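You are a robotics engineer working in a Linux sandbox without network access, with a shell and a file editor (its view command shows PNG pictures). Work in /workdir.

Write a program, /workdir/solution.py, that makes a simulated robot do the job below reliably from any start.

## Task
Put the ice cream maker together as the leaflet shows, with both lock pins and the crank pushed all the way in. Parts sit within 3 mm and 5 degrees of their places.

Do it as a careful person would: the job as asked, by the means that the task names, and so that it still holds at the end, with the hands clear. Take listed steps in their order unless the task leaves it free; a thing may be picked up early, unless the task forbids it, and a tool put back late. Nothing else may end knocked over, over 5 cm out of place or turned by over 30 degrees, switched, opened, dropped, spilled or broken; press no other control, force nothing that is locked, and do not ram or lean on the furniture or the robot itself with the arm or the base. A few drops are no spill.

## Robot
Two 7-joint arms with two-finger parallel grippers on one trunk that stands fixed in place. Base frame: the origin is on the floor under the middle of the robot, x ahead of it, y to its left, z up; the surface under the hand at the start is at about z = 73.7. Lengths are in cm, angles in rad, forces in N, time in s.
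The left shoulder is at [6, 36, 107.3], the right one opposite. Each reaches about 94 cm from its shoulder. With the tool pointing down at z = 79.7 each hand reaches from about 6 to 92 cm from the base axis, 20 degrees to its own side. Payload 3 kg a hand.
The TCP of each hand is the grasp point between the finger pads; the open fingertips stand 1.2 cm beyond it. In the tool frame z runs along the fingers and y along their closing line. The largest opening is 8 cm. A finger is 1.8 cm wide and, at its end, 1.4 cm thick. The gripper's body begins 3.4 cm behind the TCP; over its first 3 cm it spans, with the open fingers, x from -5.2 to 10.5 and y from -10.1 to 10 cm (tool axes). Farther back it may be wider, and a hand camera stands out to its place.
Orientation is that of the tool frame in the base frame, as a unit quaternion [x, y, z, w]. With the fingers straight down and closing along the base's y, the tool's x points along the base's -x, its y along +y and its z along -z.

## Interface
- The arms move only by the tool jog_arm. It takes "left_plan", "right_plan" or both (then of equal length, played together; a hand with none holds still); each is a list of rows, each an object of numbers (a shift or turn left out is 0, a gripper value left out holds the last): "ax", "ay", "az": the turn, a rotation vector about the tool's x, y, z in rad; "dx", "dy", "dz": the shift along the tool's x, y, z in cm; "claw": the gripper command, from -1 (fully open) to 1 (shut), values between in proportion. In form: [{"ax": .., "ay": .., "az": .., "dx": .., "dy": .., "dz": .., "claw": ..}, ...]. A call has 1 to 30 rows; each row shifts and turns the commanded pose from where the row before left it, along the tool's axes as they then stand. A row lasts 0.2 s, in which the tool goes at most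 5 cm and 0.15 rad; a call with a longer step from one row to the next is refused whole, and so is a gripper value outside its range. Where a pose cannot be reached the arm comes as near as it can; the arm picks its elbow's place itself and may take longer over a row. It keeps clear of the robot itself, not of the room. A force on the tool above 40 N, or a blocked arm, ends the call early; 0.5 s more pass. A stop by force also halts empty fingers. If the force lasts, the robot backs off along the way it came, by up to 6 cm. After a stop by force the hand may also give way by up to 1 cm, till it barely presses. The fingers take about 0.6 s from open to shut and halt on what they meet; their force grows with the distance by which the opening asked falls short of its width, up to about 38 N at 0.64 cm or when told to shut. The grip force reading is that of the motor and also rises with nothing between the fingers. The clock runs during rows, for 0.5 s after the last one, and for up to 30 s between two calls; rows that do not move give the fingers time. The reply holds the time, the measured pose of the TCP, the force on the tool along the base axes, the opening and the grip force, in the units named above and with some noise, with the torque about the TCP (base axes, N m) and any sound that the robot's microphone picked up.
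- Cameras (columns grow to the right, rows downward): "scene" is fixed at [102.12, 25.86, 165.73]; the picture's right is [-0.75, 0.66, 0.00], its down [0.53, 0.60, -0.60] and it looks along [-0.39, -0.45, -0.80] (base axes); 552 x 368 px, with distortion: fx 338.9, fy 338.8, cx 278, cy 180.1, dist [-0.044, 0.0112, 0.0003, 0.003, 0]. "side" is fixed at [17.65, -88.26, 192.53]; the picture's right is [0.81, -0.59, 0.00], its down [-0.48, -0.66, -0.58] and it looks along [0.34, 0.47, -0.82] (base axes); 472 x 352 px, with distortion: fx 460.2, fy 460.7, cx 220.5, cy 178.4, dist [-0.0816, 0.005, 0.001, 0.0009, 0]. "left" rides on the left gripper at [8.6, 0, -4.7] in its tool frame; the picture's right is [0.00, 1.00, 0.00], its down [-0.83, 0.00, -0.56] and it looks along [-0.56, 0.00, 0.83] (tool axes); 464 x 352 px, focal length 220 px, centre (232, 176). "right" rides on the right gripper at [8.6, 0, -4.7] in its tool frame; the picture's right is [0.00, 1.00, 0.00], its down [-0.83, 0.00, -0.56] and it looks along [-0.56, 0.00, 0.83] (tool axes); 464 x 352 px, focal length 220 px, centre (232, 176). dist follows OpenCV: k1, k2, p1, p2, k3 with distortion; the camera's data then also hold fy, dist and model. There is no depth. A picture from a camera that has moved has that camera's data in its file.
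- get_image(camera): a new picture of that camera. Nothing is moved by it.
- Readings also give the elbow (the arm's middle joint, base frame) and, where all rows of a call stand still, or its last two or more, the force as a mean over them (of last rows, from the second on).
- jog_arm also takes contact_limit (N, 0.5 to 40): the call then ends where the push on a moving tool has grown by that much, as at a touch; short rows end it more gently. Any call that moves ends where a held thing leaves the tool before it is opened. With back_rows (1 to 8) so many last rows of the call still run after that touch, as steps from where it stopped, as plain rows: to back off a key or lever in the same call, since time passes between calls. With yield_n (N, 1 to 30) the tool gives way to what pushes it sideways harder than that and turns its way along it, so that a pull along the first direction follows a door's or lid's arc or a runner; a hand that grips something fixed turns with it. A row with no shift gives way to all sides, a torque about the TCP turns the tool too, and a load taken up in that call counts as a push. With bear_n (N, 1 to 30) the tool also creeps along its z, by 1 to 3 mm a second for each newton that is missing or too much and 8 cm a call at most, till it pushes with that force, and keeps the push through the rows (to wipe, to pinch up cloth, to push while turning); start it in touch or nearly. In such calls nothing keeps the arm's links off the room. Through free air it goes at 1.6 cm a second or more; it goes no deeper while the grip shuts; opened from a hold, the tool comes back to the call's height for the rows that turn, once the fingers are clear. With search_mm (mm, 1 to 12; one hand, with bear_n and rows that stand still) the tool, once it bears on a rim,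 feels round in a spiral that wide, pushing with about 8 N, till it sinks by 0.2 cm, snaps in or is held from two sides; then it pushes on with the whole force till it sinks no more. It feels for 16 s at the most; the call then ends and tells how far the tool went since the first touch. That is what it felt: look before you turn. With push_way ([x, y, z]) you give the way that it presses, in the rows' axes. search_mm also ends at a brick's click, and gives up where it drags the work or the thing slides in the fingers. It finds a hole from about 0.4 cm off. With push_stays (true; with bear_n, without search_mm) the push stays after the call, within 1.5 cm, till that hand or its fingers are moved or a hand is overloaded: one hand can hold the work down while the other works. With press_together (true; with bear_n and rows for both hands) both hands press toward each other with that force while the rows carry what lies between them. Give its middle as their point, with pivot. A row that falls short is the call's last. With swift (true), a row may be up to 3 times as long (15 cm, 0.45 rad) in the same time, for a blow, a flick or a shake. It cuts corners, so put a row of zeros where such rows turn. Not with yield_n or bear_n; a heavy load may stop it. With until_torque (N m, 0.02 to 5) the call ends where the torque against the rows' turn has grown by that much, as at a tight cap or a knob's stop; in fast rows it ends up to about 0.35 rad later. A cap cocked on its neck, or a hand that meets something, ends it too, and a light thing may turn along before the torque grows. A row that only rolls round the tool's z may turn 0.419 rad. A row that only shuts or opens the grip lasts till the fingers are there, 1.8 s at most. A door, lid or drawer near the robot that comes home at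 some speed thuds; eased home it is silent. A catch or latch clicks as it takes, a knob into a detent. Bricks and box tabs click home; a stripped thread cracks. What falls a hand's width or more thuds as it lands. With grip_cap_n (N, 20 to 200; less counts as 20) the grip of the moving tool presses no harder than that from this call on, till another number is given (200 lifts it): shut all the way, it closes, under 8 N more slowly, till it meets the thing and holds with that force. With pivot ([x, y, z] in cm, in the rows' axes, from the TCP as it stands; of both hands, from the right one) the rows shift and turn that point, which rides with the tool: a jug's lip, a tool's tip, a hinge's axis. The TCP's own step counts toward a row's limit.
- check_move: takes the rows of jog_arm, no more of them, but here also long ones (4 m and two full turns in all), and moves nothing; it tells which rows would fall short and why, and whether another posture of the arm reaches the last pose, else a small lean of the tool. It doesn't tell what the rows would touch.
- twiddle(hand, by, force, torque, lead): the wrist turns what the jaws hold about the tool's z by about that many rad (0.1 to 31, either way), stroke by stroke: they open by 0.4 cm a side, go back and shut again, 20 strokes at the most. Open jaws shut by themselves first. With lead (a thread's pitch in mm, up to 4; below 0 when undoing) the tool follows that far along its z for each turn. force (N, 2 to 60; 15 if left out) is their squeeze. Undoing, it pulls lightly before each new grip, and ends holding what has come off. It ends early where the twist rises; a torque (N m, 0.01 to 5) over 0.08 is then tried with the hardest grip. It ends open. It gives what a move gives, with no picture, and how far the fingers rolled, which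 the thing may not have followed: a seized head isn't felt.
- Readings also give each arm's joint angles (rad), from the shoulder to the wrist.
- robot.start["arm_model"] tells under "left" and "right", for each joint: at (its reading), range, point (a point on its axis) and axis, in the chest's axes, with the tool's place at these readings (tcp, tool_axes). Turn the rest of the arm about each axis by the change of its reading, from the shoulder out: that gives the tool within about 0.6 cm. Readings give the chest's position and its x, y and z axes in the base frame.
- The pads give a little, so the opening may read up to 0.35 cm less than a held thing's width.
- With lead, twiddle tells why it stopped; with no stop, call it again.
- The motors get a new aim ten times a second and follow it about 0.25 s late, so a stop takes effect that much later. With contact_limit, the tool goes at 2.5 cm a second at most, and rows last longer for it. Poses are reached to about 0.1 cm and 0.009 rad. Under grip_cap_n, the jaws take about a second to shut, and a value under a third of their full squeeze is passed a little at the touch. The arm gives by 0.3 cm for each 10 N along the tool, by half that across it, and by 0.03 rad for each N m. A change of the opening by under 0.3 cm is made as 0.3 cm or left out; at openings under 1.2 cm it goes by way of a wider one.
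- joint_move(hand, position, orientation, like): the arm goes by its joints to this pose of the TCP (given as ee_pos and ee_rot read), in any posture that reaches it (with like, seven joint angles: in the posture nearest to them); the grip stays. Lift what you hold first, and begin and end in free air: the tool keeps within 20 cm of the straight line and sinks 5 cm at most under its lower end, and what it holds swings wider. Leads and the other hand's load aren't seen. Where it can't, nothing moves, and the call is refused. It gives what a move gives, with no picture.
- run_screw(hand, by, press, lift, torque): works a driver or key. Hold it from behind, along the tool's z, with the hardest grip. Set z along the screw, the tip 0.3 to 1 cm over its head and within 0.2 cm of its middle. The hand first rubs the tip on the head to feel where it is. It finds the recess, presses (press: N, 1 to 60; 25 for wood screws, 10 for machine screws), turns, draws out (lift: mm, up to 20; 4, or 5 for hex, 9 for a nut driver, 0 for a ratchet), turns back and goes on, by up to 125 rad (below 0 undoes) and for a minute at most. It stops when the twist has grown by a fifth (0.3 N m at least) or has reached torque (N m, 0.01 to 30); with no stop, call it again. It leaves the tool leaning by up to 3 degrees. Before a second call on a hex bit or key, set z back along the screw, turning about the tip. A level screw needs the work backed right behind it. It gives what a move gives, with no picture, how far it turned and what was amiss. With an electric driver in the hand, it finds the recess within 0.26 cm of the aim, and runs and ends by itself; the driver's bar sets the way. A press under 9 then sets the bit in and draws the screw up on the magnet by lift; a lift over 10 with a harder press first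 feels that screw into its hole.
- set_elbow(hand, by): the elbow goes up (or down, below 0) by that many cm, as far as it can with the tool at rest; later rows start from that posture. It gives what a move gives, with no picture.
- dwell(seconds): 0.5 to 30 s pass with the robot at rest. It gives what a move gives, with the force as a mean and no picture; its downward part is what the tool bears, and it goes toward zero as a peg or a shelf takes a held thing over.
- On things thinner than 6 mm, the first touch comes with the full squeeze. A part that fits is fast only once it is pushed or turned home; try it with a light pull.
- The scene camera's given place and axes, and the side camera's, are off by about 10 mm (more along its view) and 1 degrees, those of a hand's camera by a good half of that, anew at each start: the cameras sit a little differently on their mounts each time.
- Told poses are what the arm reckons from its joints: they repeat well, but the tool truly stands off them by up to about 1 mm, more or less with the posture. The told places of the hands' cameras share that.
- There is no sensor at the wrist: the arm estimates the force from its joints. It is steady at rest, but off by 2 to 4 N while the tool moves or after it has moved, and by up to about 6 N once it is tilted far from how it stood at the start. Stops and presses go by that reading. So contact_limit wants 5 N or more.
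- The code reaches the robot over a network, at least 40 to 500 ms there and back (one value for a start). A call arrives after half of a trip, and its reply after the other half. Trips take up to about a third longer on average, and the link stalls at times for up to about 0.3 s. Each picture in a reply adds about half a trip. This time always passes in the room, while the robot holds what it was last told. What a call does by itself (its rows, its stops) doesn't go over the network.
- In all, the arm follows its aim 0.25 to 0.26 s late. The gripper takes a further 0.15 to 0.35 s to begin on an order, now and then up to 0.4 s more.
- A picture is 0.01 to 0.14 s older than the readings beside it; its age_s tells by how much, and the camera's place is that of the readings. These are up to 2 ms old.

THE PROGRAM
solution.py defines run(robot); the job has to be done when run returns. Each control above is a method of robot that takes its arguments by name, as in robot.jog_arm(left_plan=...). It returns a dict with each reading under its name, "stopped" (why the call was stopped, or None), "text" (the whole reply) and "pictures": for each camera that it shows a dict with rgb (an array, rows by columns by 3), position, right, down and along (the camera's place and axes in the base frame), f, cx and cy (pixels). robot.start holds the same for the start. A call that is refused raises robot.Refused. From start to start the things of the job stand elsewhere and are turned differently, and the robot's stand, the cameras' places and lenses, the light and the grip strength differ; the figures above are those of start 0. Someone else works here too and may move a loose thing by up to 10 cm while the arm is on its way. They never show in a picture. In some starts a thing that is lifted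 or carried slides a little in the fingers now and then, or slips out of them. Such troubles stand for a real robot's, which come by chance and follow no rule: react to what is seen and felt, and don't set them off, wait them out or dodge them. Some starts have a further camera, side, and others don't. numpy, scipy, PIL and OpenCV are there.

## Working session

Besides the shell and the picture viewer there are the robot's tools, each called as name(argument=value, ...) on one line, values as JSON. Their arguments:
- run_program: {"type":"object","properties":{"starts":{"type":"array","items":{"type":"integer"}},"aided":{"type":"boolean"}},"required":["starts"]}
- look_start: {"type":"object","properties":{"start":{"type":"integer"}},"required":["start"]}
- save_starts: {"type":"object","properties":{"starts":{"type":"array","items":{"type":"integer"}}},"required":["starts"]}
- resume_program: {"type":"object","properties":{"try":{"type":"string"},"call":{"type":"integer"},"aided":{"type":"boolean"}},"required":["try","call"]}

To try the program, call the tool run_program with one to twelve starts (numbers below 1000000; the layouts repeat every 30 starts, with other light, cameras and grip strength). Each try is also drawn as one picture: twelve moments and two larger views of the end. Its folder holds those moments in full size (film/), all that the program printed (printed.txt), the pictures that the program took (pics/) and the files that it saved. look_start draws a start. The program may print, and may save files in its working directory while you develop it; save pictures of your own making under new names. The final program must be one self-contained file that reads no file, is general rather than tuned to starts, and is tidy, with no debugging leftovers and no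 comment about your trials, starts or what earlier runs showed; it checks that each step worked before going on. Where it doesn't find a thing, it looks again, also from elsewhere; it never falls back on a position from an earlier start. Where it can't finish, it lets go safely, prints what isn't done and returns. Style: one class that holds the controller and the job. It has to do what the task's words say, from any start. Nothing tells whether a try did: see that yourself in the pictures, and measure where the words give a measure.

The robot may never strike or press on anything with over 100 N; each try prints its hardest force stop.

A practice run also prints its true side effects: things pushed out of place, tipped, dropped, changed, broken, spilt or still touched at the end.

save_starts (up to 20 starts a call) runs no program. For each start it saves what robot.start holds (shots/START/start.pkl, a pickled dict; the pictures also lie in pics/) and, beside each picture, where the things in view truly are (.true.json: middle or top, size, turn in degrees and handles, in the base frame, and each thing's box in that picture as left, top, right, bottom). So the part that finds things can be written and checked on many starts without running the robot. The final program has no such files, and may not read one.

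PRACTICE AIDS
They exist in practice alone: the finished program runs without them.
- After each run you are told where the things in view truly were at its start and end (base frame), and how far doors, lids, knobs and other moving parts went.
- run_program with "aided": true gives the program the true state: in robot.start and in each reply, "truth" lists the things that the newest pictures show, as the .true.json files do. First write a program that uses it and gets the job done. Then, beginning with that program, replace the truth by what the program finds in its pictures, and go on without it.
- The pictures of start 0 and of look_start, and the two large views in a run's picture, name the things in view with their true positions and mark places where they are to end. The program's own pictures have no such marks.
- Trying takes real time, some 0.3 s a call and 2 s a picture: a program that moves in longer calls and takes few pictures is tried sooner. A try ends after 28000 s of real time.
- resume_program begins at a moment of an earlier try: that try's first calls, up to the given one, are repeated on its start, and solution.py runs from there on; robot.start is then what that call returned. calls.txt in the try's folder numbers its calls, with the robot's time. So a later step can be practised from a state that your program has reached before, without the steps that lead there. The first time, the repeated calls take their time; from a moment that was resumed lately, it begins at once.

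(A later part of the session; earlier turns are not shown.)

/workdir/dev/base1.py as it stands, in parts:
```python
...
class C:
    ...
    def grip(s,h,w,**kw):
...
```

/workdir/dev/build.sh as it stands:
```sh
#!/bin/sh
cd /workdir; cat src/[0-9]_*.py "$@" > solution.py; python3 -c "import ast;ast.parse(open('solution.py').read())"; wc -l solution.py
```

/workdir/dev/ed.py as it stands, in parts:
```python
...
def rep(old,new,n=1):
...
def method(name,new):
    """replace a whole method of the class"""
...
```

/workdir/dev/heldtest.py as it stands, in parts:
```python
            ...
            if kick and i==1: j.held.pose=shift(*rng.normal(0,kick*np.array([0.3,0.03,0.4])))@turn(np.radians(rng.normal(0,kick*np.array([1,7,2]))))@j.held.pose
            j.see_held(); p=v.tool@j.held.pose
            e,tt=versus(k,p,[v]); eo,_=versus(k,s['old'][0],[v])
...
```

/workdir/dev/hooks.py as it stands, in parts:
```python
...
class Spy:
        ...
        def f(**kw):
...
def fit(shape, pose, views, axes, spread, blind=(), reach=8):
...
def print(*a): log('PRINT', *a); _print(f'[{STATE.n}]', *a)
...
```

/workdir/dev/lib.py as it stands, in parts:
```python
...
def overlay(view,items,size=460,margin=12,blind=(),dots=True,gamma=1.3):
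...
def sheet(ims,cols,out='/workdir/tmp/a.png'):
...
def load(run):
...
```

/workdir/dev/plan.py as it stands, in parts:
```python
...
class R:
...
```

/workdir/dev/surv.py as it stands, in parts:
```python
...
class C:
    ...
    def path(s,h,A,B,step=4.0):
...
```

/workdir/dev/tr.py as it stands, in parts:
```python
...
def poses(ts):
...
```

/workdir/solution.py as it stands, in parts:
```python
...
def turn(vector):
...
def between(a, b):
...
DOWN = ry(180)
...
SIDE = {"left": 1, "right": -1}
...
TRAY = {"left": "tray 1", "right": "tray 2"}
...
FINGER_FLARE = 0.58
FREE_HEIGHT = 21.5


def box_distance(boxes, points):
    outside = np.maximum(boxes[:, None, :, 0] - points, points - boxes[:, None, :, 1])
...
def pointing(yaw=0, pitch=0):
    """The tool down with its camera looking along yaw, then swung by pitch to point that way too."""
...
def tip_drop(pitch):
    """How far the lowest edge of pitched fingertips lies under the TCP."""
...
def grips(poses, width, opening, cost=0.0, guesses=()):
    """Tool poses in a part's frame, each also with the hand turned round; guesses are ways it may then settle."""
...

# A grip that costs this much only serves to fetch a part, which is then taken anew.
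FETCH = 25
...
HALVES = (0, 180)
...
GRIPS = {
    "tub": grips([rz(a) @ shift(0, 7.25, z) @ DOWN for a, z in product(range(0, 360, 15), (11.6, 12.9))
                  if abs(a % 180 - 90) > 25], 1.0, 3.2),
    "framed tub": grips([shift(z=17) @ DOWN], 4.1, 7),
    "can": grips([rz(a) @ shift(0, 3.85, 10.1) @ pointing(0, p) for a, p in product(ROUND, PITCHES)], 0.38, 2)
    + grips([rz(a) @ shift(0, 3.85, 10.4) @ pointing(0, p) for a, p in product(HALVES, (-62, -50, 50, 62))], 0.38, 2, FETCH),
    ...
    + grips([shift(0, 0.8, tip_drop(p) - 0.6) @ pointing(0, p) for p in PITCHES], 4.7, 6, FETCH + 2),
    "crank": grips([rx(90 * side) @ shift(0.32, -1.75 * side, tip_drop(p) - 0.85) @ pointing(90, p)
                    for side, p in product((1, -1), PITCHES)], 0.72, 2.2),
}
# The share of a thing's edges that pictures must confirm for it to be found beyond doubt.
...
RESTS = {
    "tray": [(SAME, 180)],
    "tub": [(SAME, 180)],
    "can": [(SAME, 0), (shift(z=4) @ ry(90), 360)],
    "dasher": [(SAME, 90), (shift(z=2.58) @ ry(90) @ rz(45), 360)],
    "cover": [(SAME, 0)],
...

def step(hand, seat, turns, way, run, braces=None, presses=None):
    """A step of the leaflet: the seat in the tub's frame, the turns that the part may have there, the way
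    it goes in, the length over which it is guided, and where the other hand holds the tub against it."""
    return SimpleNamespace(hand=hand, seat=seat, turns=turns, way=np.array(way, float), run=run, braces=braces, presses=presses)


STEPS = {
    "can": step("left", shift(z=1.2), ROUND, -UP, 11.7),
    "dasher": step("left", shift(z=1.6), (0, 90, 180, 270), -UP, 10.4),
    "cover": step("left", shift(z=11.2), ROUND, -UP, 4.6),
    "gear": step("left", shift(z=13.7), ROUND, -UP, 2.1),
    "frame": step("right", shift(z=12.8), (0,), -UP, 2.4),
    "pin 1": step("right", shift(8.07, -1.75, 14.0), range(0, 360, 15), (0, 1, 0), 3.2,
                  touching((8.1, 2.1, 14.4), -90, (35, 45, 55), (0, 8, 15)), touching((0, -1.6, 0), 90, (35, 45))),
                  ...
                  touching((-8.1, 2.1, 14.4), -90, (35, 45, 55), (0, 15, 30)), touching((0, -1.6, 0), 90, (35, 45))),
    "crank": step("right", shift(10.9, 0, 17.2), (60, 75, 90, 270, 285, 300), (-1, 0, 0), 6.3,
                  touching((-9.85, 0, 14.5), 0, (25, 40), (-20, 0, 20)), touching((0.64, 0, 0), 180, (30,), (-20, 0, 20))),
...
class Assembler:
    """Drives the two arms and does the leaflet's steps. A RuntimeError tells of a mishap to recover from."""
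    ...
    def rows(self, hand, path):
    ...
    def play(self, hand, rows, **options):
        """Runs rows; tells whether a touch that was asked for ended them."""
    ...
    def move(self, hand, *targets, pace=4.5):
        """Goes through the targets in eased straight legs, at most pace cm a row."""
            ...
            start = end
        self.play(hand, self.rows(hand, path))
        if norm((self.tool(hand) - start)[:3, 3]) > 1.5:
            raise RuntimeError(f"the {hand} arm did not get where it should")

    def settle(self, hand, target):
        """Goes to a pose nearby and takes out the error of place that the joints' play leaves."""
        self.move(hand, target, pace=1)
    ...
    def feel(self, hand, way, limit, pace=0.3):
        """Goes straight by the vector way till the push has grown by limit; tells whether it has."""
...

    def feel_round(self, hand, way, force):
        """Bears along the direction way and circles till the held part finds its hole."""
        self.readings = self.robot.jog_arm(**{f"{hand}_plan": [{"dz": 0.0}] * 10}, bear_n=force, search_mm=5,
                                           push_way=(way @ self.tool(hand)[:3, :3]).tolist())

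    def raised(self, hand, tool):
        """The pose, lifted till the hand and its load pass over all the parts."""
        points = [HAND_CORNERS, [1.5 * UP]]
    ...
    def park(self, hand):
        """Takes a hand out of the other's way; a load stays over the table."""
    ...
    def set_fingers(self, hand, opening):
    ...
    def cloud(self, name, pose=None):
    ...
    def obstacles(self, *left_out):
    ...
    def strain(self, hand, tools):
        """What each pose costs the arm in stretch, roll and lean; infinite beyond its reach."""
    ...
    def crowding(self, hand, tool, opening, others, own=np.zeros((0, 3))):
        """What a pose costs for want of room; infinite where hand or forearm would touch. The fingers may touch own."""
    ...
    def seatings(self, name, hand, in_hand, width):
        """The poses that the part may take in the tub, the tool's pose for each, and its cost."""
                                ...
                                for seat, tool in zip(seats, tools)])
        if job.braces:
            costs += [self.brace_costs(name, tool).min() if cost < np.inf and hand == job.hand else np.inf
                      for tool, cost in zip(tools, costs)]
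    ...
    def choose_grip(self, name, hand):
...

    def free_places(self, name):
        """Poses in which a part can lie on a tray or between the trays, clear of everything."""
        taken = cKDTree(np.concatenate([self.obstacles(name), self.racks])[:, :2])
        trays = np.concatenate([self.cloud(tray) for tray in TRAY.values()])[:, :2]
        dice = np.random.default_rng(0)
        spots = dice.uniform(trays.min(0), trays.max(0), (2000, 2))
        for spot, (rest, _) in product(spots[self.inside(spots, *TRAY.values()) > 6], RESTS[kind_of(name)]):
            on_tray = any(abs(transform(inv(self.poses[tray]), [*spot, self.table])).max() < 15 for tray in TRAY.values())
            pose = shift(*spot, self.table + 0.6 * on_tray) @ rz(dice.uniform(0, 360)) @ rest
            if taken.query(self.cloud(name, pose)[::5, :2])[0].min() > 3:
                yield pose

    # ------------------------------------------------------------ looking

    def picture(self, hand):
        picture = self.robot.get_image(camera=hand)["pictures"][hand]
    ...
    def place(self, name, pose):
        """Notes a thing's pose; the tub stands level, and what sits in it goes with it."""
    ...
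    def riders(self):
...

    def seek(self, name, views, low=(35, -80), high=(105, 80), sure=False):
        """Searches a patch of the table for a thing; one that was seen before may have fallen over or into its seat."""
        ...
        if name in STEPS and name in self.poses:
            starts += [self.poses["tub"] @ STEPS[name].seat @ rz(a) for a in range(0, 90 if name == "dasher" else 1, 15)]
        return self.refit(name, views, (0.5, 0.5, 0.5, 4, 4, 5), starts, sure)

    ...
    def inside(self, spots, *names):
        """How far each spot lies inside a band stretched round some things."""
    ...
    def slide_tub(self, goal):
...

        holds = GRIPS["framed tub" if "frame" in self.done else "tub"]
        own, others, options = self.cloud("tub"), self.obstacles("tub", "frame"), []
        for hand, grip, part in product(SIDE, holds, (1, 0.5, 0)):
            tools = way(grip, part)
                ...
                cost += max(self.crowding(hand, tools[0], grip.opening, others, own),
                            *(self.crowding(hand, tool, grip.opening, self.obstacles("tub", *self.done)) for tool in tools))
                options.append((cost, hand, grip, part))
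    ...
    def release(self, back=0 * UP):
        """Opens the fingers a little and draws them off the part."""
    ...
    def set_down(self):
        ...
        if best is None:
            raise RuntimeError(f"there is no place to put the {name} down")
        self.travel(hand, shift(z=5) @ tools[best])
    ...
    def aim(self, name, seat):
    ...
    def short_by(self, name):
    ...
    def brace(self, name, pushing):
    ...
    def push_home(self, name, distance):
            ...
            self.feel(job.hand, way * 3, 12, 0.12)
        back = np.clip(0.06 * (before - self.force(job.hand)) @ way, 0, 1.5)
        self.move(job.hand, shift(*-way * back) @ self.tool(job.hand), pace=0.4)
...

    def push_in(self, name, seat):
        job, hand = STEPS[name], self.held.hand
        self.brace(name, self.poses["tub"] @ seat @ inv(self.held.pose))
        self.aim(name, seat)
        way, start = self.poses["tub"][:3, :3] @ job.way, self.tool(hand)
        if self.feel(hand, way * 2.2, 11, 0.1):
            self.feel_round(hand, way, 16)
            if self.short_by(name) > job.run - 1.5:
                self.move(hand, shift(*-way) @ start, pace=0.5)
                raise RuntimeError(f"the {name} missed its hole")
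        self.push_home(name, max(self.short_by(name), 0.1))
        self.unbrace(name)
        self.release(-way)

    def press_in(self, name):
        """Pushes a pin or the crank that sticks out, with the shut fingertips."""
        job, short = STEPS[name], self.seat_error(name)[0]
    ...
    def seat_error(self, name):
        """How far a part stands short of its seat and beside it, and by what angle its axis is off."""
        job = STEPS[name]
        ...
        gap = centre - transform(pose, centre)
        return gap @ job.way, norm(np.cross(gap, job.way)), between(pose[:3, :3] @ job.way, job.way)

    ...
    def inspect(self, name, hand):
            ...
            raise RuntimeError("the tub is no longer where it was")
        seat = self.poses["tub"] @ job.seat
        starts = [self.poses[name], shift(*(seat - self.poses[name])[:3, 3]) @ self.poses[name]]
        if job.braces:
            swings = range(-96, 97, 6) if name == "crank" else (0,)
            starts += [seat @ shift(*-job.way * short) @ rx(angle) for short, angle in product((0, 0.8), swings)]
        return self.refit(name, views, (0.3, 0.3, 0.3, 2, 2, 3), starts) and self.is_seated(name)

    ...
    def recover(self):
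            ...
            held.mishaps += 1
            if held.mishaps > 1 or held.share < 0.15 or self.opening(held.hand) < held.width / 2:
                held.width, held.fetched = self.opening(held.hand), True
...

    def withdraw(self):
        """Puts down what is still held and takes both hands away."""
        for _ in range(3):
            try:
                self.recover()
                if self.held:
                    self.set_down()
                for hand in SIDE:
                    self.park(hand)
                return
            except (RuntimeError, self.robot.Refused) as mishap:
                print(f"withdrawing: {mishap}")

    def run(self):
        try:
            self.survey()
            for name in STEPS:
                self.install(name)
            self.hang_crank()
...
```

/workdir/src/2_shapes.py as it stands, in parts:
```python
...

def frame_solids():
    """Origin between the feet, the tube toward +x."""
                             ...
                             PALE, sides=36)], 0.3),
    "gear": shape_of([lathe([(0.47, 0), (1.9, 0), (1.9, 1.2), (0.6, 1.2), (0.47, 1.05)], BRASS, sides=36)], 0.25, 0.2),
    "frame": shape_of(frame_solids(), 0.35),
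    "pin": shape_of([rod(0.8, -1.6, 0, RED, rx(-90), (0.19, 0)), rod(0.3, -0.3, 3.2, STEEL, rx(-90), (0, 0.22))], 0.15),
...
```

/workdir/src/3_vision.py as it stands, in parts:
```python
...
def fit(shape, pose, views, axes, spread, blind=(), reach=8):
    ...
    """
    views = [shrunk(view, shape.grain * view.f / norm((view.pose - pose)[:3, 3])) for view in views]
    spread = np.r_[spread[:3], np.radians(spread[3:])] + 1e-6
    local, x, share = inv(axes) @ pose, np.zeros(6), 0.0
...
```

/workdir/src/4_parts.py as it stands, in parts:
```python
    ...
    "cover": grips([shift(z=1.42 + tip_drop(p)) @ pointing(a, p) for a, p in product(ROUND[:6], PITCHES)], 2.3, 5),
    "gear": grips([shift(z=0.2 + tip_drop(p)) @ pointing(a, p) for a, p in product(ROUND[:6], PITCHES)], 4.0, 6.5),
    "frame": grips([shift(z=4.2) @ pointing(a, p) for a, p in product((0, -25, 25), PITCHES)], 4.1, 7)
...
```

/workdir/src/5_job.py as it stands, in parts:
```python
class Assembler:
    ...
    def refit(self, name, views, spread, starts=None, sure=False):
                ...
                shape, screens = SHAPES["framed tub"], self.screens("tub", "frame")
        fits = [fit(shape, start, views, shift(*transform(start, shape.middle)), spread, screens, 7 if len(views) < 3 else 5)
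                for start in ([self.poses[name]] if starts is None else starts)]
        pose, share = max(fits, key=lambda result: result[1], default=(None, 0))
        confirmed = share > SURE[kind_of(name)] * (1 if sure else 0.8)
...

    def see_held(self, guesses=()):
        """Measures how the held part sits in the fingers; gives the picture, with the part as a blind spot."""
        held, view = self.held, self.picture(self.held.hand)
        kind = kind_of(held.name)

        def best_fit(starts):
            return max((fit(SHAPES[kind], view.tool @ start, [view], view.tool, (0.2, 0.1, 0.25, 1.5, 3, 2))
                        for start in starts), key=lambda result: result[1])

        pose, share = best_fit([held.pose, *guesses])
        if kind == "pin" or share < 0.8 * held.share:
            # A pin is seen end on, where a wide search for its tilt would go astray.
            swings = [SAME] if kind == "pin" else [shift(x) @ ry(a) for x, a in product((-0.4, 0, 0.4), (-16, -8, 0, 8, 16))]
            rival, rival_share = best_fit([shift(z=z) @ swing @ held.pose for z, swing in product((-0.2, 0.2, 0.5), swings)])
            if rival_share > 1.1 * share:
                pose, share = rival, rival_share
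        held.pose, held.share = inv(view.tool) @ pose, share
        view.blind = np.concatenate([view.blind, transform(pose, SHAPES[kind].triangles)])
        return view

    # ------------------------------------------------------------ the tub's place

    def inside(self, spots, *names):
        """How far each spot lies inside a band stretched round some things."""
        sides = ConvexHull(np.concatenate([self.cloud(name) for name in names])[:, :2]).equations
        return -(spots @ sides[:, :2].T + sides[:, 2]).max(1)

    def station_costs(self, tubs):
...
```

View /workdir/tmp/a.png

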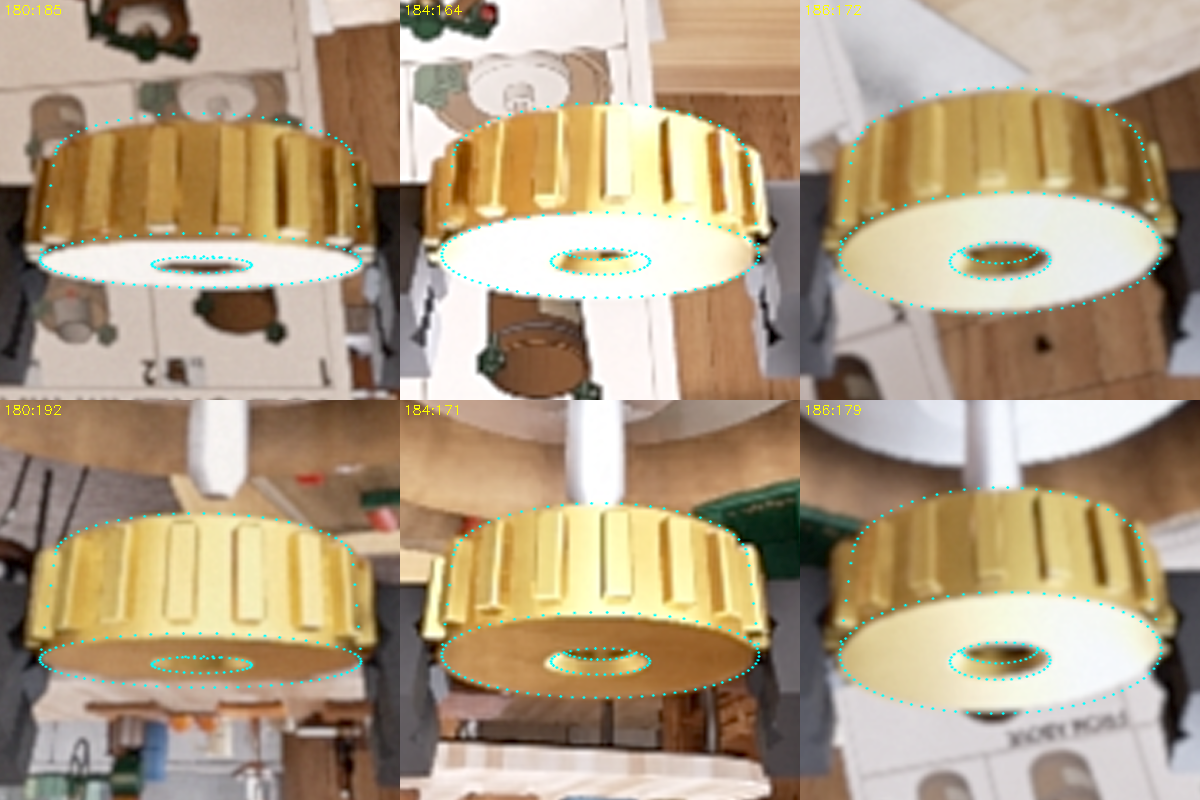

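```bash
cd /workdir && export OMP_NUM_THREADS=1 && cat > tmp/e.py <<'E'
import sys; sys.path.insert(0,'dev')
from ed import *
method('see_held','''
    def see_held(self):
        """Measures how the held part sits in the fingers; gives the picture, with the part as a blind spot."""
        held, view = self.held, self.picture(self.held.hand)
        shape, before = SHAPES[kind_of(held.name)], view.tool @ held.pose
        spread = np.array([0.2, 0.1, 0.25, 1.5, 3, 2])

        def coarse_to_fine(pose):
            for factor in (4, 2, 1):
                pose, share = fit(shape, pose, [shrunk(view, factor)], view.tool, spread * factor ** 0.7)
            return pose, share

        def merit(pose, share):
            return share / (1.05 + 0.5 * norm(rotvec(inv(before) @ pose)))

        pose, share = fit(shape, before, [view], view.tool, spread)
        if share < 0.8 * held.share:
            swings = [shift(z=z) @ ry(a) @ rx(b) for z, a, b in product((0, 0.5), (-16, 0, 16), (-16, 0, 16))]
            rival = max((coarse_to_fine(view.tool @ swing @ held.pose) for swing in swings), key=lambda result: merit(*result))
            if merit(*rival) > share:
                pose, share = rival
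        held.pose, held.share = inv(view.tool) @ pose, share
        view.blind = np.concatenate([view.blind, transform(pose, shape.triangles)])
        return view
''')
E
cp -r src tmp/src_bak20; python3 tmp/e.py; sed -i 's/^rng=np/SHAPES["gear"].grain=float(os.environ.get("G",SHAPES["gear"].grain))\nrng=np/; s/if seq\[0\]\[.kind.\]!=k:/if seq[0]["kind"]!=k or seq[0]["run"]=="017_start197":/' dev/heldtest.py;  (for g in 0.2 0.1 0; do G=$g python3 dev/heldtest.py gear; done > tmp/p1.txt & python3 dev/heldtest.py pin,crank,frame > tmp/p2.txt; wait); cat tmp/p1.txt tmp/p2.txt
```

```text
gear 88 med [0.14 0.16 0.57 0.82 0.46 0.45] p95 [ 0.45  0.39 14.65  8.64] >.45 [5 4] 23s ['015/180:185 0.24 8 s0.56', '015/180:188 0.19 8 s0.45', '015/180:190 0.32 9 s0.51', '015/180:192 0.25 9 s0.43', '015/189:213 0.34 7 s0.41', '016/185:179 0.45 1 s0.45', '016/186:175 0.80 24 s0.46', '016/186:177 0.93 24 s0.47', '016/186:179 0.97 24 s0.47']
gear 88 med [0.14 0.12 0.57 0.47 0.46 0.49] p95 [ 0.45  0.24 14.65  2.14] >.45 [5 0] 14s ['015/180:185 0.24 9 s0.59', '015/180:188 0.24 9 s0.54', '015/180:190 0.29 9 s0.55', '015/180:192 0.28 9 s0.54']
gear 88 med [0.14 0.11 0.57 0.35 0.46 0.48] p95 [ 0.45  0.18 14.65  0.92] >.45 [5 1] 14s ['015/189:213 0.79 22 s0.43', '017/183:262 0.29 5 s0.43']
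pin 127 med [0.14 0.45 2.94 4.45 0.4  0.41] p95 [ 0.77  0.86 35.4  35.35] >.45 [20 63] 33s ['015/182:247 0.85 15 s0.49', '015/182:260 1.20 14 s0.43', '015/182:262 1.12 14 s0.34', '015/182:264 1.19 13 s0.32', '015/182:296 0.79 14 s0.40', '015/182:308 0.79 5 s0.44', '015/182:310 0.81 4 s0.41', '015/182:312 0.85 4 s0.40', '015/183:312 0.51 11 s0.30', '015/184:231 0.67 13 s0.44']
crank 47 med [0.18 0.17 0.48 0.47 0.46 0.47] p95 [0.38 0.36 4.04 3.98] >.45 [0 1] 9s ['015/189:396 0.47 1 s0.42', '020/191:522 0.35 7 s0.35', '020/191:524 0.33 5 s0.36', '020/191:526 0.18 4 s0.37']
frame 94 med [0.17 0.15 1.18 0.82 0.5  0.56] p95 [ 0.86  0.98 20.55 14.49] >.45 [10 12] 16s ['015/185:211 0.87 3 s0.32', '015/185:214 0.90 1 s0.36', '015/185:216 0.81 2 s0.33', '015/185:218 0.71 2 s0.40', '016/181:226 1.22 4 s0.18', '016/181:229 1.34 36 s0.21', '016/181:231 1.31 36 s0.17', '016/181:233 1.32 36 s0.22', '016/185:210 1.02 14 s0.16', '016/185:213 0.80 14 s0.13']
```

```bash
cd /workdir && export OMP_NUM_THREADS=1 && cat > tmp/m.py <<'E'
import sys,re; sys.path.insert(0,'dev')
from lib import *
S=pickle.load(open('/workdir/tmp/held.pkl','rb')); ims=[]
def gear(n,r=2.08,w=0.14,z=(0.1,1.05),R=1.9):
    return shape_of([lathe([(0.47, 0), (R, 0), (R, 1.2), (0.6, 1.2), (0.47, 1.05)], BRASS, sides=36)]+[box((R-0.03,r),(-w,w),z,BRASS,rz(a*360/n)) for a in range(n)],0.25)
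G=[seq for seq in S if seq[0]['kind']=='gear'][:12]
for seq in G: seq[3]['view'].smooth=smoothed(seq[3]['view'].rgb)
for args in [(16,),(18,),(20,),(18,2.04),(18,2.12),(18,2.08,0.11),(18,2.08,0.17),(18,2.08,0.14,(0.15,1.05)),(18,2.08,0.14,(0.1,1.1)),(18,2.08,0.14,(0.2,1.0))]:
    SHAPES['gear']=gear(*args); R=[]
    for seq in G:
        v=seq[3]['view']
        p,s=max((fit(SHAPES['gear'],v.tool@seq[0]['start']@rz(a),[v],v.tool,(0.2,0.1,0.25,1.5,3,2)) for a in range(0,22,4)),key=lambda r:r[1])
        R.append(s)
        if args==(18,) and len(ims)<6: ims.append(overlay(v,[('gear',p)],size=400))
    print(args,np.mean(R).round(3),np.array(R))
sheet(ims,3)
E
python3 tmp/m.py
```

```text
(16,) 0.427 [0.43 0.42 0.36 0.37 0.48 0.4  0.4  0.57 0.51 0.4  0.42 0.37]
(18,) 0.502 [0.46 0.49 0.45 0.45 0.56 0.46 0.47 0.66 0.59 0.47 0.51 0.45]
(20,) 0.417 [0.43 0.42 0.34 0.35 0.46 0.4  0.4  0.57 0.48 0.39 0.42 0.36]
(18, 2.04) 0.479 [0.43 0.48 0.4  0.42 0.55 0.45 0.46 0.63 0.58 0.46 0.48 0.42]
(18, 2.12) 0.483 [0.46 0.48 0.42 0.44 0.53 0.45 0.44 0.63 0.57 0.46 0.47 0.44]
(18, 2.08, 0.11) 0.493 [0.46 0.5  0.41 0.46 0.54 0.46 0.45 0.64 0.6  0.46 0.5  0.44]
(18, 2.08, 0.17) 0.485 [0.46 0.48 0.43 0.43 0.53 0.46 0.45 0.63 0.58 0.46 0.48 0.43]
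(18, 2.08, 0.14, (0.15, 1.05)) 0.499 [0.46 0.49 0.44 0.45 0.54 0.47 0.45 0.65 0.6  0.48 0.5  0.45]
(18, 2.08, 0.14, (0.1, 1.1)) 0.501 [0.45 0.52 0.45 0.45 0.54 0.45 0.45 0.66 0.58 0.48 0.5  0.47]
(18, 2.08, 0.14, (0.2, 1.0)) 0.482 [0.44 0.47 0.43 0.44 0.53 0.45 0.45 0.63 0.57 0.46 0.47 0.45]
```

View /workdir/tmp/a.png

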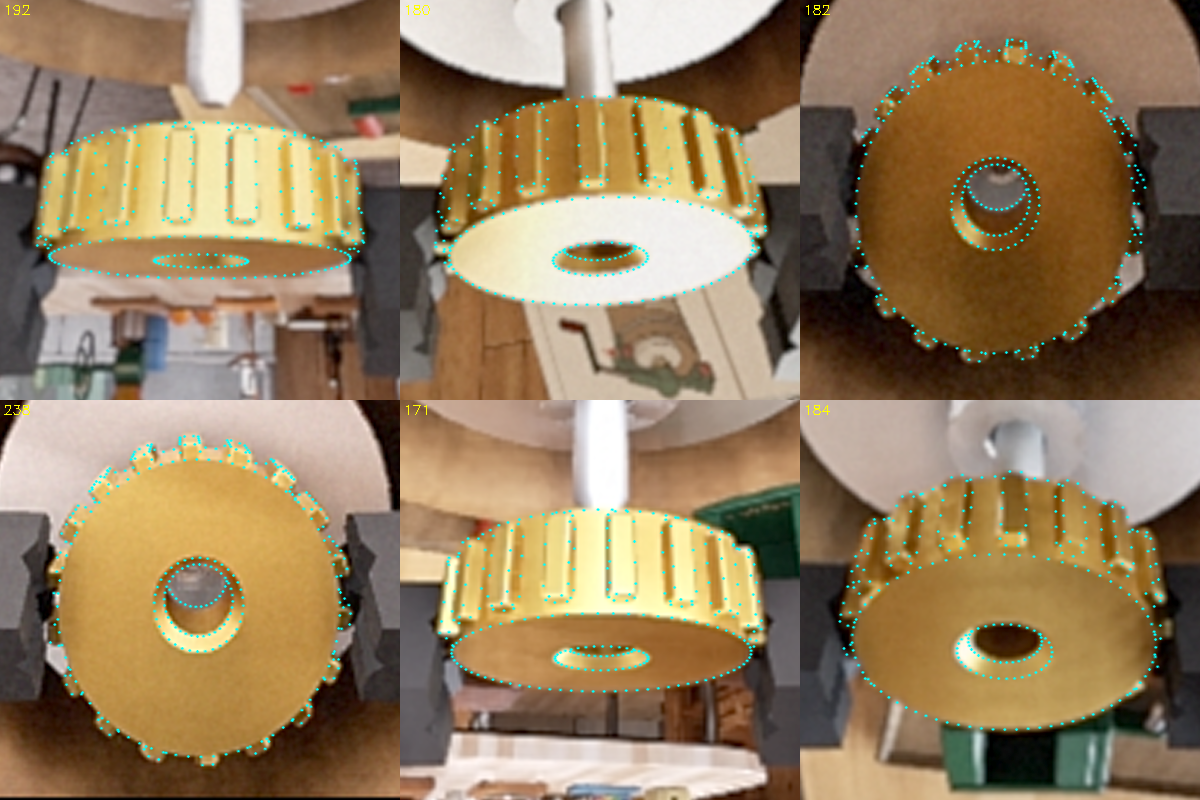

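```bash
cd /workdir && export OMP_NUM_THREADS=1 && cat > tmp/e.py <<'E'
import sys; sys.path.insert(0,'dev')
from ed import *
method('see_held','''
    def see_held(self, guesses=()):
        """Measures how the held part sits in the fingers; gives the picture, with the part as a blind spot."""
        held, view = self.held, self.picture(self.held.hand)
        shape = SHAPES["toothed gear" if held.name == "gear" else kind_of(held.name)]

        def best_fit(starts, factors=(1,)):
            fits = [(view.tool @ start, 0) for start in starts]
            for factor in factors:
                spread = np.multiply((0.2, 0.1, 0.25, 1.5, 3, 2), factor ** 0.7)
                fits = [fit(shape, pose, [shrunk(view, factor)], view.tool, spread) for pose, _ in fits]
            return max(fits, key=lambda result: result[1])

        pose, share = best_fit([held.pose, *guesses])
        if shape.radius < 3.5:
            # A wide search for the tilt of a small part would go astray.
            rival = best_fit([shift(x, 0, z) @ held.pose for x, z in product((-0.3, 0, 0.3), (-0.2, 0.2, 0.5))])
        elif share < 0.85 * held.share:
            rival = best_fit([shift(z=z) @ ry(a) @ held.pose for z, a in product((-0.2, 0.4), range(-20, 21, 10))], (4, 2, 1))
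        else:
            rival = pose, share
        if rival[1] > 1.1 * share:
            pose, share = rival
        held.pose, held.share = inv(view.tool) @ pose, share
        view.blind = np.concatenate([view.blind, transform(pose, shape.triangles)])
        return view
''')
rep('''    "gear": shape_of([lathe([(0.47, 0), (1.9, 0), (1.9, 1.2), (0.6, 1.2), (0.47, 1.05)], BRASS, sides=36)], 0.25, 0.2),
''','''    "gear": shape_of(gear_solids()[:1], 0.25, 0.2),
    "toothed gear": shape_of(gear_solids(), 0.25),
''')
rep('''def frame_solids():''','''def gear_solids():
    """The body, then the teeth."""
    return [lathe([(0.47, 0), (1.9, 0), (1.9, 1.2), (0.6, 1.2), (0.47, 1.05)], BRASS, sides=36),
            *(box((1.87, 2.08), (-0.14, 0.14), (0.1, 1.08), BRASS, rz(angle)) for angle in range(0, 360, 20))]


def frame_solids():''')
rep('''for a, p in product(ROUND[:6], PITCHES)], 4.0, 6.5),''','''for a, p in product(ROUND[:6], PITCHES)], 4.0, 6.5,
                  guesses=[rz(angle) for angle in range(0, 20, 4)]),''')
s=open('dev/heldtest.py').read()
s=s.replace('SHAPES["gear"].grain=float(os.environ.get("G",SHAPES["gear"].grain))','if os.environ.get("G"): SHAPES["toothed gear"]=shape_of(gear_solids()[:1],0.25)')
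s=s.replace("j.see_held();","""g=[]
            if i==0 and k=='gear': g=[j.held.pose@rz(a) for a in range(4,20,4)]
            if i==0 and k=='frame' and abs(j.held.pose[1,2])>0.3: g=[shift(*-transform(j.held.pose,4.1*UP))@j.held.pose@shift(z=4.1) @ rx(tip) @ shift(z=-4.1) for tip in range(-32, 33, 4)]
            j.see_held(g);""")
open('dev/heldtest.py','w').write(s)
E
python3 tmp/e.py;  ( (for k in 0 1; do G=1 python3 dev/heldtest.py gear $k;  python3 dev/heldtest.py gear $k; done;  python3 dev/heldtest.py can,dasher,cover 1) > tmp/p1.txt & (python3 dev/heldtest.py pin,crank,frame; python3 dev/heldtest.py pin,crank,frame 1) > tmp/p2.txt; wait); cut -c1-260 tmp/p1.txt tmp/p2.txt
```

```text
gear 88 med [0.14 0.1  0.57 0.35 0.46 0.49] p95 [ 0.45  0.16 14.65  0.89] >.45 [5 0] 15s []
gear 88 med [0.14 0.09 0.57 0.32 0.46 0.5 ] p95 [ 0.45  0.17 14.65  0.79] >.45 [5 0] 29s []
gear 88 med [0.14 0.11 0.57 0.41 0.46 0.47] p95 [ 0.45  0.29 14.65  8.62] >.45 [5 3] 14s ['015/180:188 0.29 9 s0.47', '015/180:190 0.27 8 s0.44', '015/180:192 0.29 9 s0.48', '016/185:177 0.29 4 s0.36', '020/191:199 0.94 18 s0.24', '020/191:201 0.61 19 s0.29', 
gear 88 med [0.14 0.1  0.57 0.34 0.46 0.49] p95 [ 0.45  0.2  14.65  2.8 ] >.45 [5 3] 28s ['016/185:177 0.16 4 s0.31', '020/191:199 0.96 17 s0.24', '020/191:201 0.93 16 s0.26', '020/191:203 0.75 17 s0.24']
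can 88 med [0.08 0.09 0.3  0.32 0.67 0.67] p95 [0.16 0.17 0.74 0.8 ] >.45 [0 0] 10s []
dasher 84 med [0.1  0.1  0.32 0.33 0.59 0.59] p95 [0.17 0.17 0.74 0.74] >.45 [0 0] 10s []
cover 84 med [0.08 0.08 0.29 0.31 0.56 0.56] p95 [0.16 0.16 0.62 0.62] >.45 [0 0] 16s []
pin 127 med [0.14 0.13 2.94 1.47 0.4  0.4 ] p95 [ 0.77  0.24 35.4  35.39] >.45 [20  0] 15s []
crank 47 med [0.18 0.16 0.48 0.42 0.46 0.46] p95 [0.38 0.35 4.04 1.49] >.45 [0 1] 7s ['015/189:396 0.47 1 s0.42']
frame 94 med [0.17 0.14 1.18 1.05 0.5  0.55] p95 [ 0.86  0.49 20.55 17.88] >.45 [10  7] 14s ['015/185:211 0.86 4 s0.32', '015/185:214 0.96 1 s0.34', '015/185:216 0.85 2 s0.33', '015/185:218 0.72 3 s0.39', '017/200:269 0.42 9 s0.38', '017/200:271 0.43 16 s0.38'
pin 127 med [0.14 0.17 2.94 2.81 0.4  0.38] p95 [ 0.77  0.88 35.4  35.73] >.45 [20 27] 14s ['015/182:308 0.70 5 s0.37', '015/182:310 0.93 5 s0.43', '015/182:312 0.94 5 s0.42', '015/183:449 0.48 3 s0.38', '015/183:451 0.48 3 s0.31', '015/183:453 0.53 3 s0.35', 
crank 47 med [0.18 0.19 0.48 0.56 0.46 0.46] p95 [0.38 0.45 4.04 1.89] >.45 [0 3] 12s ['015/189:394 0.47 1 s0.43', '015/189:396 0.45 0 s0.45', '016/186:350 0.47 2 s0.49']
frame 94 med [0.17 0.13 1.18 1.06 0.5  0.55] p95 [ 0.86  0.45 20.55 17.02] >.45 [10  6] 18s ['015/185:211 0.86 4 s0.32', '015/185:216 0.46 3 s0.28', '016/188:246 0.45 2 s0.46', '017/200:269 0.43 9 s0.39', '017/200:271 0.47 14 s0.38', '017/200:273 0.39 16 s0.35
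```

```bash
cd /workdir && export OMP_NUM_THREADS=1 && cat > tmp/e.py <<'E'
import sys; sys.path.insert(0,'dev')
from ed import *
rep('''SHAPES["toothed gear" if held.name == "gear" else kind_of(held.name)]''','SHAPES[kind_of(held.name)]')
rep('''    "gear": shape_of(gear_solids()[:1], 0.25, 0.2),
    "toothed gear": shape_of(gear_solids(), 0.25),
''','''    "gear": shape_of([lathe([(0.47, 0), (1.9, 0), (1.9, 1.2), (0.6, 1.2), (0.47, 1.05)], BRASS, sides=36)], 0.25, 0.2),
''')
rep('''def gear_solids():
    """The body, then the teeth."""
    return [lathe([(0.47, 0), (1.9, 0), (1.9, 1.2), (0.6, 1.2), (0.47, 1.05)], BRASS, sides=36),
            *(box((1.87, 2.08), (-0.14, 0.14), (0.1, 1.08), BRASS, rz(angle)) for angle in range(0, 360, 20))]


def frame_solids():''','''def frame_solids():''')
rep('''for a, p in product(ROUND[:6], PITCHES)], 4.0, 6.5,
                  guesses=[rz(angle) for angle in range(0, 20, 4)]),''','''for a, p in product(ROUND[:6], PITCHES)], 4.0, 6.5),''')
rep('''    views = [shrunk(view, shape.grain * view.f / norm((view.pose - pose)[:3, 3])) for view in views]
''','')
rep('''        fits = [fit(shape, start, views, shift(*transform(start, shape.middle)), spread, screens, 7 if len(views) < 3 else 5)
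                for start in ([self.poses[name]] if starts is None else starts)]
''','''        fits = []
        for start in [self.poses[name]] if starts is None else starts:
            middle = transform(start, shape.middle)
            coarse = [shrunk(view, shape.grain * view.f / norm(view.pose[:3, 3] - middle)) for view in views]
            fits.append(fit(shape, start, coarse, shift(*middle), spread, screens, 7 if len(views) < 3 else 5))
''')
s=open('dev/heldtest.py').read()
s=s.replace("            if i==0 and k=='gear': g=[j.held.pose@rz(a) for a in range(4,20,4)]\n","")
open('dev/heldtest.py','w').write(s)
E
python3 tmp/e.py; cat > tmp/m.py <<'E'
import sys,re; sys.path.insert(0,'dev')
from lib import *
ims=[]
for run in ['020_start191','020_start200','016_start181','016_start182','016_start184','017_start183']:
    d=load(run); sp=np.concatenate([calibrate(d.views[i:i+7])[1] for i in (0,7)])
    W=pickle.loads(d.snaps[min(d.snaps)])['poses'] if hasattr(d,'snaps') else [f for f in d.fits if len(f['world'])==11][0]['world']
    im=np.full((330,600,3),255,'u1'); px=lambda p:(int(300-p[1]*3),int(330-(p[0]-20)*3))
    for p in sp:
        z=p[2]-d.table
        cv2.circle(im,px(p),1,(0,150,0) if abs(z)<0.3 else (255,0,0) if z>0 else (0,0,255) if z>-4 else (220,220,220),-1)
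    for n,P in W.items():
        for p in transform(P,SHAPES[kind_of(n)].cloud)[::3]: cv2.circle(im,px(p),0,(0,0,0),-1)
    cv2.putText(im,run,(3,14),0,0.45,(0,0,0),1); ims.append(im)
    pickle.dump(sp,open(f'tmp/spots_{run}.pkl','wb'))
sheet(ims,2)
E
python3 tmp/m.py
```

```text
(no output)
```

View /workdir/tmp/a.png

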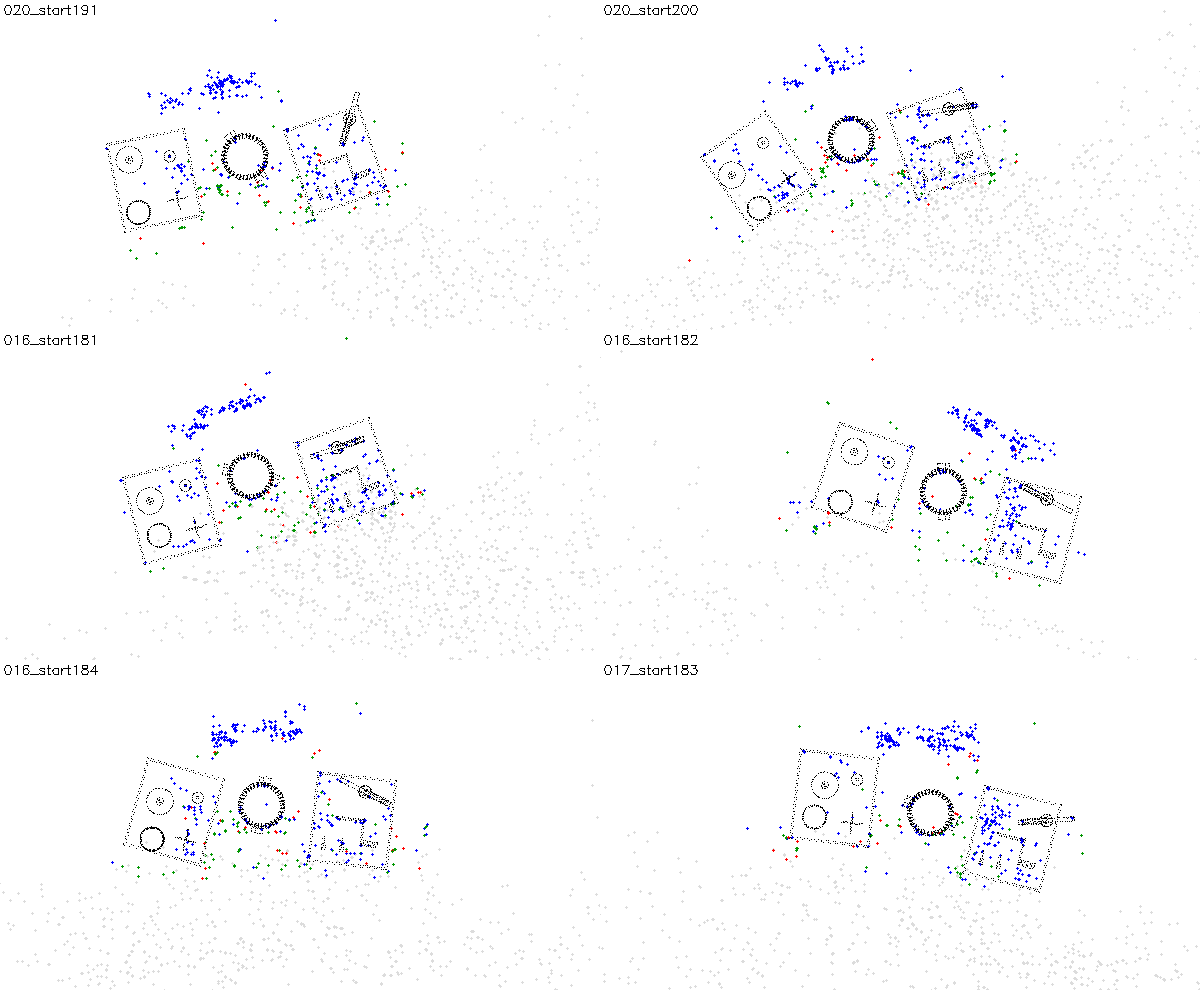

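```bash
cd /workdir && export OMP_NUM_THREADS=1 && cat > tmp/e.py <<'E'
import sys; sys.path.insert(0,'dev')
from ed import *
# --- hole entry
method('feel_round','''
    def feel_round(self, hand, way, force):
        """Bears along the direction way and circles; tells whether the held part was felt to sink into a hole."""
        self.readings = self.robot.jog_arm(**{f"{hand}_plan": [{"dz": 0.0}] * 10}, bear_n=force, search_mm=5,
                                           push_way=(way @ self.tool(hand)[:3, :3]).tolist())
        return "sank" in (self.readings["stopped"] or "")
''')
method('push_in','''
    def push_in(self, name, seat):
        job, hand = STEPS[name], self.held.hand
        self.brace(name, self.poses["tub"] @ seat @ inv(self.held.pose))
        self.aim(name, seat)
        way, start, gentle = self.poses["tub"][:3, :3] @ job.way, self.tool(hand), job.force - 6
        if self.feel(hand, way * 0.2 * gentle, gentle, 0.1) and not self.feel_round(hand, way, job.force):
            # A tight fit feels like a rim at first; only a harder push tells them apart.
            self.settle(hand, shift(*0.7 * way) @ start)
            if self.feel(hand, way * (0.9 + GIVE * job.force), job.force, 0.1):
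                self.move(hand, shift(*-way) @ start, pace=0.5)
                raise RuntimeError(f"the {name} missed its hole")
        self.push_home(name, max(self.short_by(name), 0.1))
        self.unbrace(name)
        self.release(-way)
''')
rep('np.clip(0.06 * (before','np.clip(GIVE * (before')
rep('FREE_HEIGHT = 21.5\n','FREE_HEIGHT = 21.5\n# By how many cm a newton two arms give that press against each other.\nGIVE = 0.06\n')
rep('''def step(hand, seat, turns, way, run, braces=None, presses=None):
    """A step of the leaflet: the seat in the tub's frame, the turns that the part may have there, the way
    it goes in, the length over which it is guided, and where the other hand holds the tub against it."""
    return SimpleNamespace(hand=hand, seat=seat, turns=turns, way=np.array(way, float), run=run, braces=braces, presses=presses)
''','''def step(hand, seat, turns, way, run, force=0, braces=None, presses=None):
    """A step of the leaflet: the seat in the tub's frame, the turns that the part may have there, the way it goes
    in and the length over which it is guided. A push fit also has the force that starts it, the places where
    the other hand backs the tub, and those where fingertips can press it."""
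    return SimpleNamespace(hand=hand, seat=seat, turns=turns, way=np.array(way, float), run=run,
                           force=force, braces=braces, presses=presses)
''')
rep('(0, 1, 0), 3.2,','(0, 1, 0), 3.2, 17,',2)
rep('(-1, 0, 0), 6.3,','(-1, 0, 0), 6.3, 23,')
# --- frame: reversed seat as a rest for a new grip
rep('shift(z=12.8), (0,), -UP, 2.4)','shift(z=12.8), HALVES, -UP, 2.4)')
rep('''        if job.braces:
            costs += [self.brace_costs''','''        if name == "frame":
            # The wrong way round, the brackets only hold the frame for a new grip.
            costs[1] += FETCH - 10
        if job.braces:
            costs += [self.brace_costs''')
rep('''        return gap @ job.way, norm(np.cross(gap, job.way)), between(pose[:3, :3] @ job.way, job.way)''',
'''        angle = np.degrees(norm(rotvec(pose))) if name == "frame" else between(pose[:3, :3] @ job.way, job.way)
        return gap @ job.way, norm(np.cross(gap, job.way)), angle''')
rep('and by what angle its axis is off.','and by what angle it is off.')
# --- seat guesses
rep('''            starts += [self.poses["tub"] @ STEPS[name].seat @ rz(a) for a in range(0, 90 if name == "dasher" else 1, 15)]
''','''            starts += self.seat_guesses(name)
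''')
rep('''    def seek(self''','''    def seat_guesses(self, name):
        """Poses that a part may have in its seat or a little short of it."""
        job = STEPS[name]
        angles = {"dasher": range(0, 90, 15), "frame": HALVES, "crank": range(-96, 97, 6)}.get(name, [0])
        return [self.poses["tub"] @ job.seat @ shift(*-job.way * short) @ turn(job.way * np.radians(angle))
                for short, angle in product((0, 0.8, 1.6, 2.4) if job.braces else (0,), angles)]

    def seek(self''')
rep('''        seat = self.poses["tub"] @ job.seat
        starts = [self.poses[name], shift(*(seat - self.poses[name])[:3, 3]) @ self.poses[name]]
        if job.braces:
            swings = range(-96, 97, 6) if name == "crank" else (0,)
            starts += [seat @ shift(*-job.way * short) @ rx(angle) for short, angle in product((0, 0.8), swings)]
''','''        starts = [self.poses[name], *self.seat_guesses(name)]
''')
# --- bracket grip
rep('''    "framed tub": grips([shift(z=17) @ DOWN], 4.1, 7),
''','''    "bracket": grips([shift(-8.9, 0.15, 14) @ pointing(0, p) for p in (0, 20, 40)], 3.7, 6),
    "pinned bracket": grips([shift(-8.7, -0.66, 14) @ pointing(0, p) for p in (0, 20, 40)], 5.3, 7.5),
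''')
rep('''        holds = GRIPS["framed tub" if "frame" in self.done else "tub"]
        own, others, options = self.cloud("tub"), self.obstacles("tub", "frame"), []
''','''        holds = GRIPS["pinned bracket" if "pin 2" in self.riders() else "bracket" if "frame" in self.riders() else "tub"]
        own, others, options = self.cloud("tub"), self.obstacles("tub"), []
''')
rep('''self.obstacles("tub", *self.done)) for tool in tools))''','''self.obstacles("tub", *self.riders())) for tool in tools))''')
rep('''        self.play(hand, self.rows(hand, path))
        self.place("tub", self.tool(hand) @ inv(grip.pose))
        self.set_fingers(hand, grip.opening)
''','''        try:
            self.play(hand, self.rows(hand, path))
        finally:
            self.place("tub", self.tool(hand) @ inv(grip.pose))
            self.set_fingers(hand, grip.opening)
''')
# --- crank fetch grips
rep('''                    for side, p in product((1, -1), PITCHES)], 0.72, 2.2),
''','''                    for side, p in product((1, -1), PITCHES)], 0.72, 2.2),
''')
rep('''    "crank": grips([rx(90 * side) @ shift(0.32, -1.75 * side, tip_drop(p) - 0.85) @ pointing(90, p)
                    for side, p in product((1, -1), PITCHES)], 0.72, 2.2),
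''','''    "crank": grips(over_crank(0.32, 1.75, 0.85, 90), 0.72, 2.2) + grips(over_crank(3.3, 7.5, 0.75, 0), 1.95, 3.8, FETCH)
    + grips(over_crank(-3, 0, 0.45, 0) + over_crank(-6, 0, 0.4, 0), 0.95, 2.6, FETCH + 1),
''')
rep('''# A grip that costs this much''','''def over_crank(along, down, depth, yaw):
    """Tool poses on a crank that lies on either side, along its shaft and down its arm, the tips depth under it."""
    return [rx(90 * side) @ shift(along, -down * side, tip_drop(pitch) - depth) @ pointing(yaw, pitch)
            for side, pitch in product((1, -1), PITCHES)]


# A grip that costs this much''')
# --- places
method('free_places','''
    def free_places(self, name):
        """Poses in which a part can lie on a tray or between the trays, clear of everything."""
        taken, racks = cKDTree(self.obstacles(name)), cKDTree(self.racks[:, :2])
        trays = np.concatenate([self.cloud(tray) for tray in TRAY.values()])[:, :2]
        dice = np.random.default_rng(0)
        spots = dice.uniform(trays.min(0), trays.max(0), (2000, 2))
        spots = spots[(self.inside(spots, *TRAY.values()) > 6) & (norm(spots - self.poses["tub"][:2, 3], axis=1) > 12)]
        for spot, (rest, _) in product(spots, RESTS[kind_of(name)]):
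            on_tray = any(abs(transform(inv(self.poses[tray]), [*spot, self.table])).max() < 15 for tray in TRAY.values())
            pose = shift(*spot, self.table + 0.6 * on_tray) @ rz(dice.uniform(0, 360)) @ rest
            points = self.cloud(name, pose)[::3]
            if taken.query(points)[0].min() > 1.5 and racks.query(points[:, :2])[0].min() > 2.5:
                yield pose
''')
rep('''            raise RuntimeError(f"there is no place to put the {name} down")''','''            self.held.fetched = False
            raise RuntimeError(f"there is no place to put the {name} down")''')
rep('if held.mishaps > 1 or','if held.mishaps == 2 or')
method('withdraw','''
    def withdraw(self):
        """Puts down what is still held, at the worst anywhere on its tray, and takes both hands away."""
        for retry in range(3):
            try:
                self.recover()
                if self.held and retry:
                    self.park(self.held.hand)
                    self.feel(self.held.hand, -FREE_HEIGHT * UP, 7, 0.5)
                    self.release()
                elif self.held:
                    self.set_down()
                for hand in SIDE:
                    self.park(hand)
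                return
            except (RuntimeError, self.robot.Refused) as mishap:
                print(f"withdrawing: {mishap}")
''')
E
python3 tmp/e.py; cat > dev/resume.py <<'E'
# resume.py run n [extra.py] : builds solution.py that goes on from the snapshot at call n
import sys,glob,pickle,base64,zlib,os
d=pickle.load(open(glob.glob(f'/workdir/runs/{sys.argv[1]}*/dump.pkl')[0],'rb')); n=int(sys.argv[2])
assert n in d['snaps'],sorted(d['snaps'])
open('/workdir/tmp/resume.py','w').write(f'''
import base64, zlib
def begin(robot):
    job = Assembler.__new__(Assembler); vars(job).update(pickle.loads(zlib.decompress(base64.b64decode({base64.b64encode(zlib.compress(d['snaps'][n]))!r}))))
    job.robot = robot; STATE.n = {n}
    if job.held: job.held.mishaps = 0
    return job
def first(job): pass
def work(job):
    first(job); job.survey = lambda: None; install = job.install
    job.install = lambda name: None if name in job.done or name not in ONLY else install(name)
    job.run()
ONLY = list(STEPS)
''')
os.system('sh /workdir/dev/build.sh dev/hooks.py tmp/resume.py '+' '.join(sys.argv[3:]))
E
cat > tmp/m.py <<'E'
import sys,re; sys.path.insert(0,'dev')
from plan import *
def job_snap(run,n):
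    d=pickle.load(open(f'runs/{run}/dump.pkl','rb')); j=Assembler.__new__(Assembler); vars(j).update(pickle.loads(d['snaps'][n])); j.robot=R(); return j
j=job_snap('020_start191',214); g=j.choose_grip('frame','right'); print(g.pose, j.seatings('frame','right',inv(g.pose),4.1)[2], len(list(j.free_places('frame'))))
j=job_snap('020_start191',578); 
for h in SIDE: g=j.choose_grip('crank',h); print(g and (g.pose[:3,3],g.cost))
print(len(list(j.free_places('crank'))), j.riders())
for h in SIDE: print([ (round(float(j.strain(h,j.poses['tub']@g.pose)),1), round(j.crowding(h,j.poses['tub']@g.pose,g.opening,j.obstacles('tub'),j.cloud('tub')),1)) for g in GRIPS['pinned bracket']])
E
python3 tmp/m.py; grep -h "sank" runs/017_start183/log.txt | head -1 | cut -c1-50; python3 dev/resume.py 020_start191 578
```

```text
[[ 0.78  0.42 -0.45  0.  ]
 [ 0.37 -0.91 -0.21  0.  ]
 [-0.5  -0.   -0.87  4.2 ]
 [ 0.    0.    0.    1.  ]] [  inf 17.94] 389
None
(array([-6.  , -1.04,  0.  ]), 26)
246 ['can', 'dasher', 'cover', 'gear', 'frame', 'pin 1', 'pin 2']
[(0.0, np.float64(0.5)), (inf, inf), (0.4, np.float64(0.6)), (inf, np.float64(0.6)), (1.6, np.float64(0.5)), (inf, np.float64(0.5))]
[(inf, np.float64(0.5)), (0.6, inf), (inf, np.float64(0.6)), (3.5, np.float64(0.6)), (inf, np.float64(0.5)), (12.0, np.float64(0.5))]
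[353]    . r push_in>feel_round 10 t 678.9 [ 73.62
1476 solution.py
```

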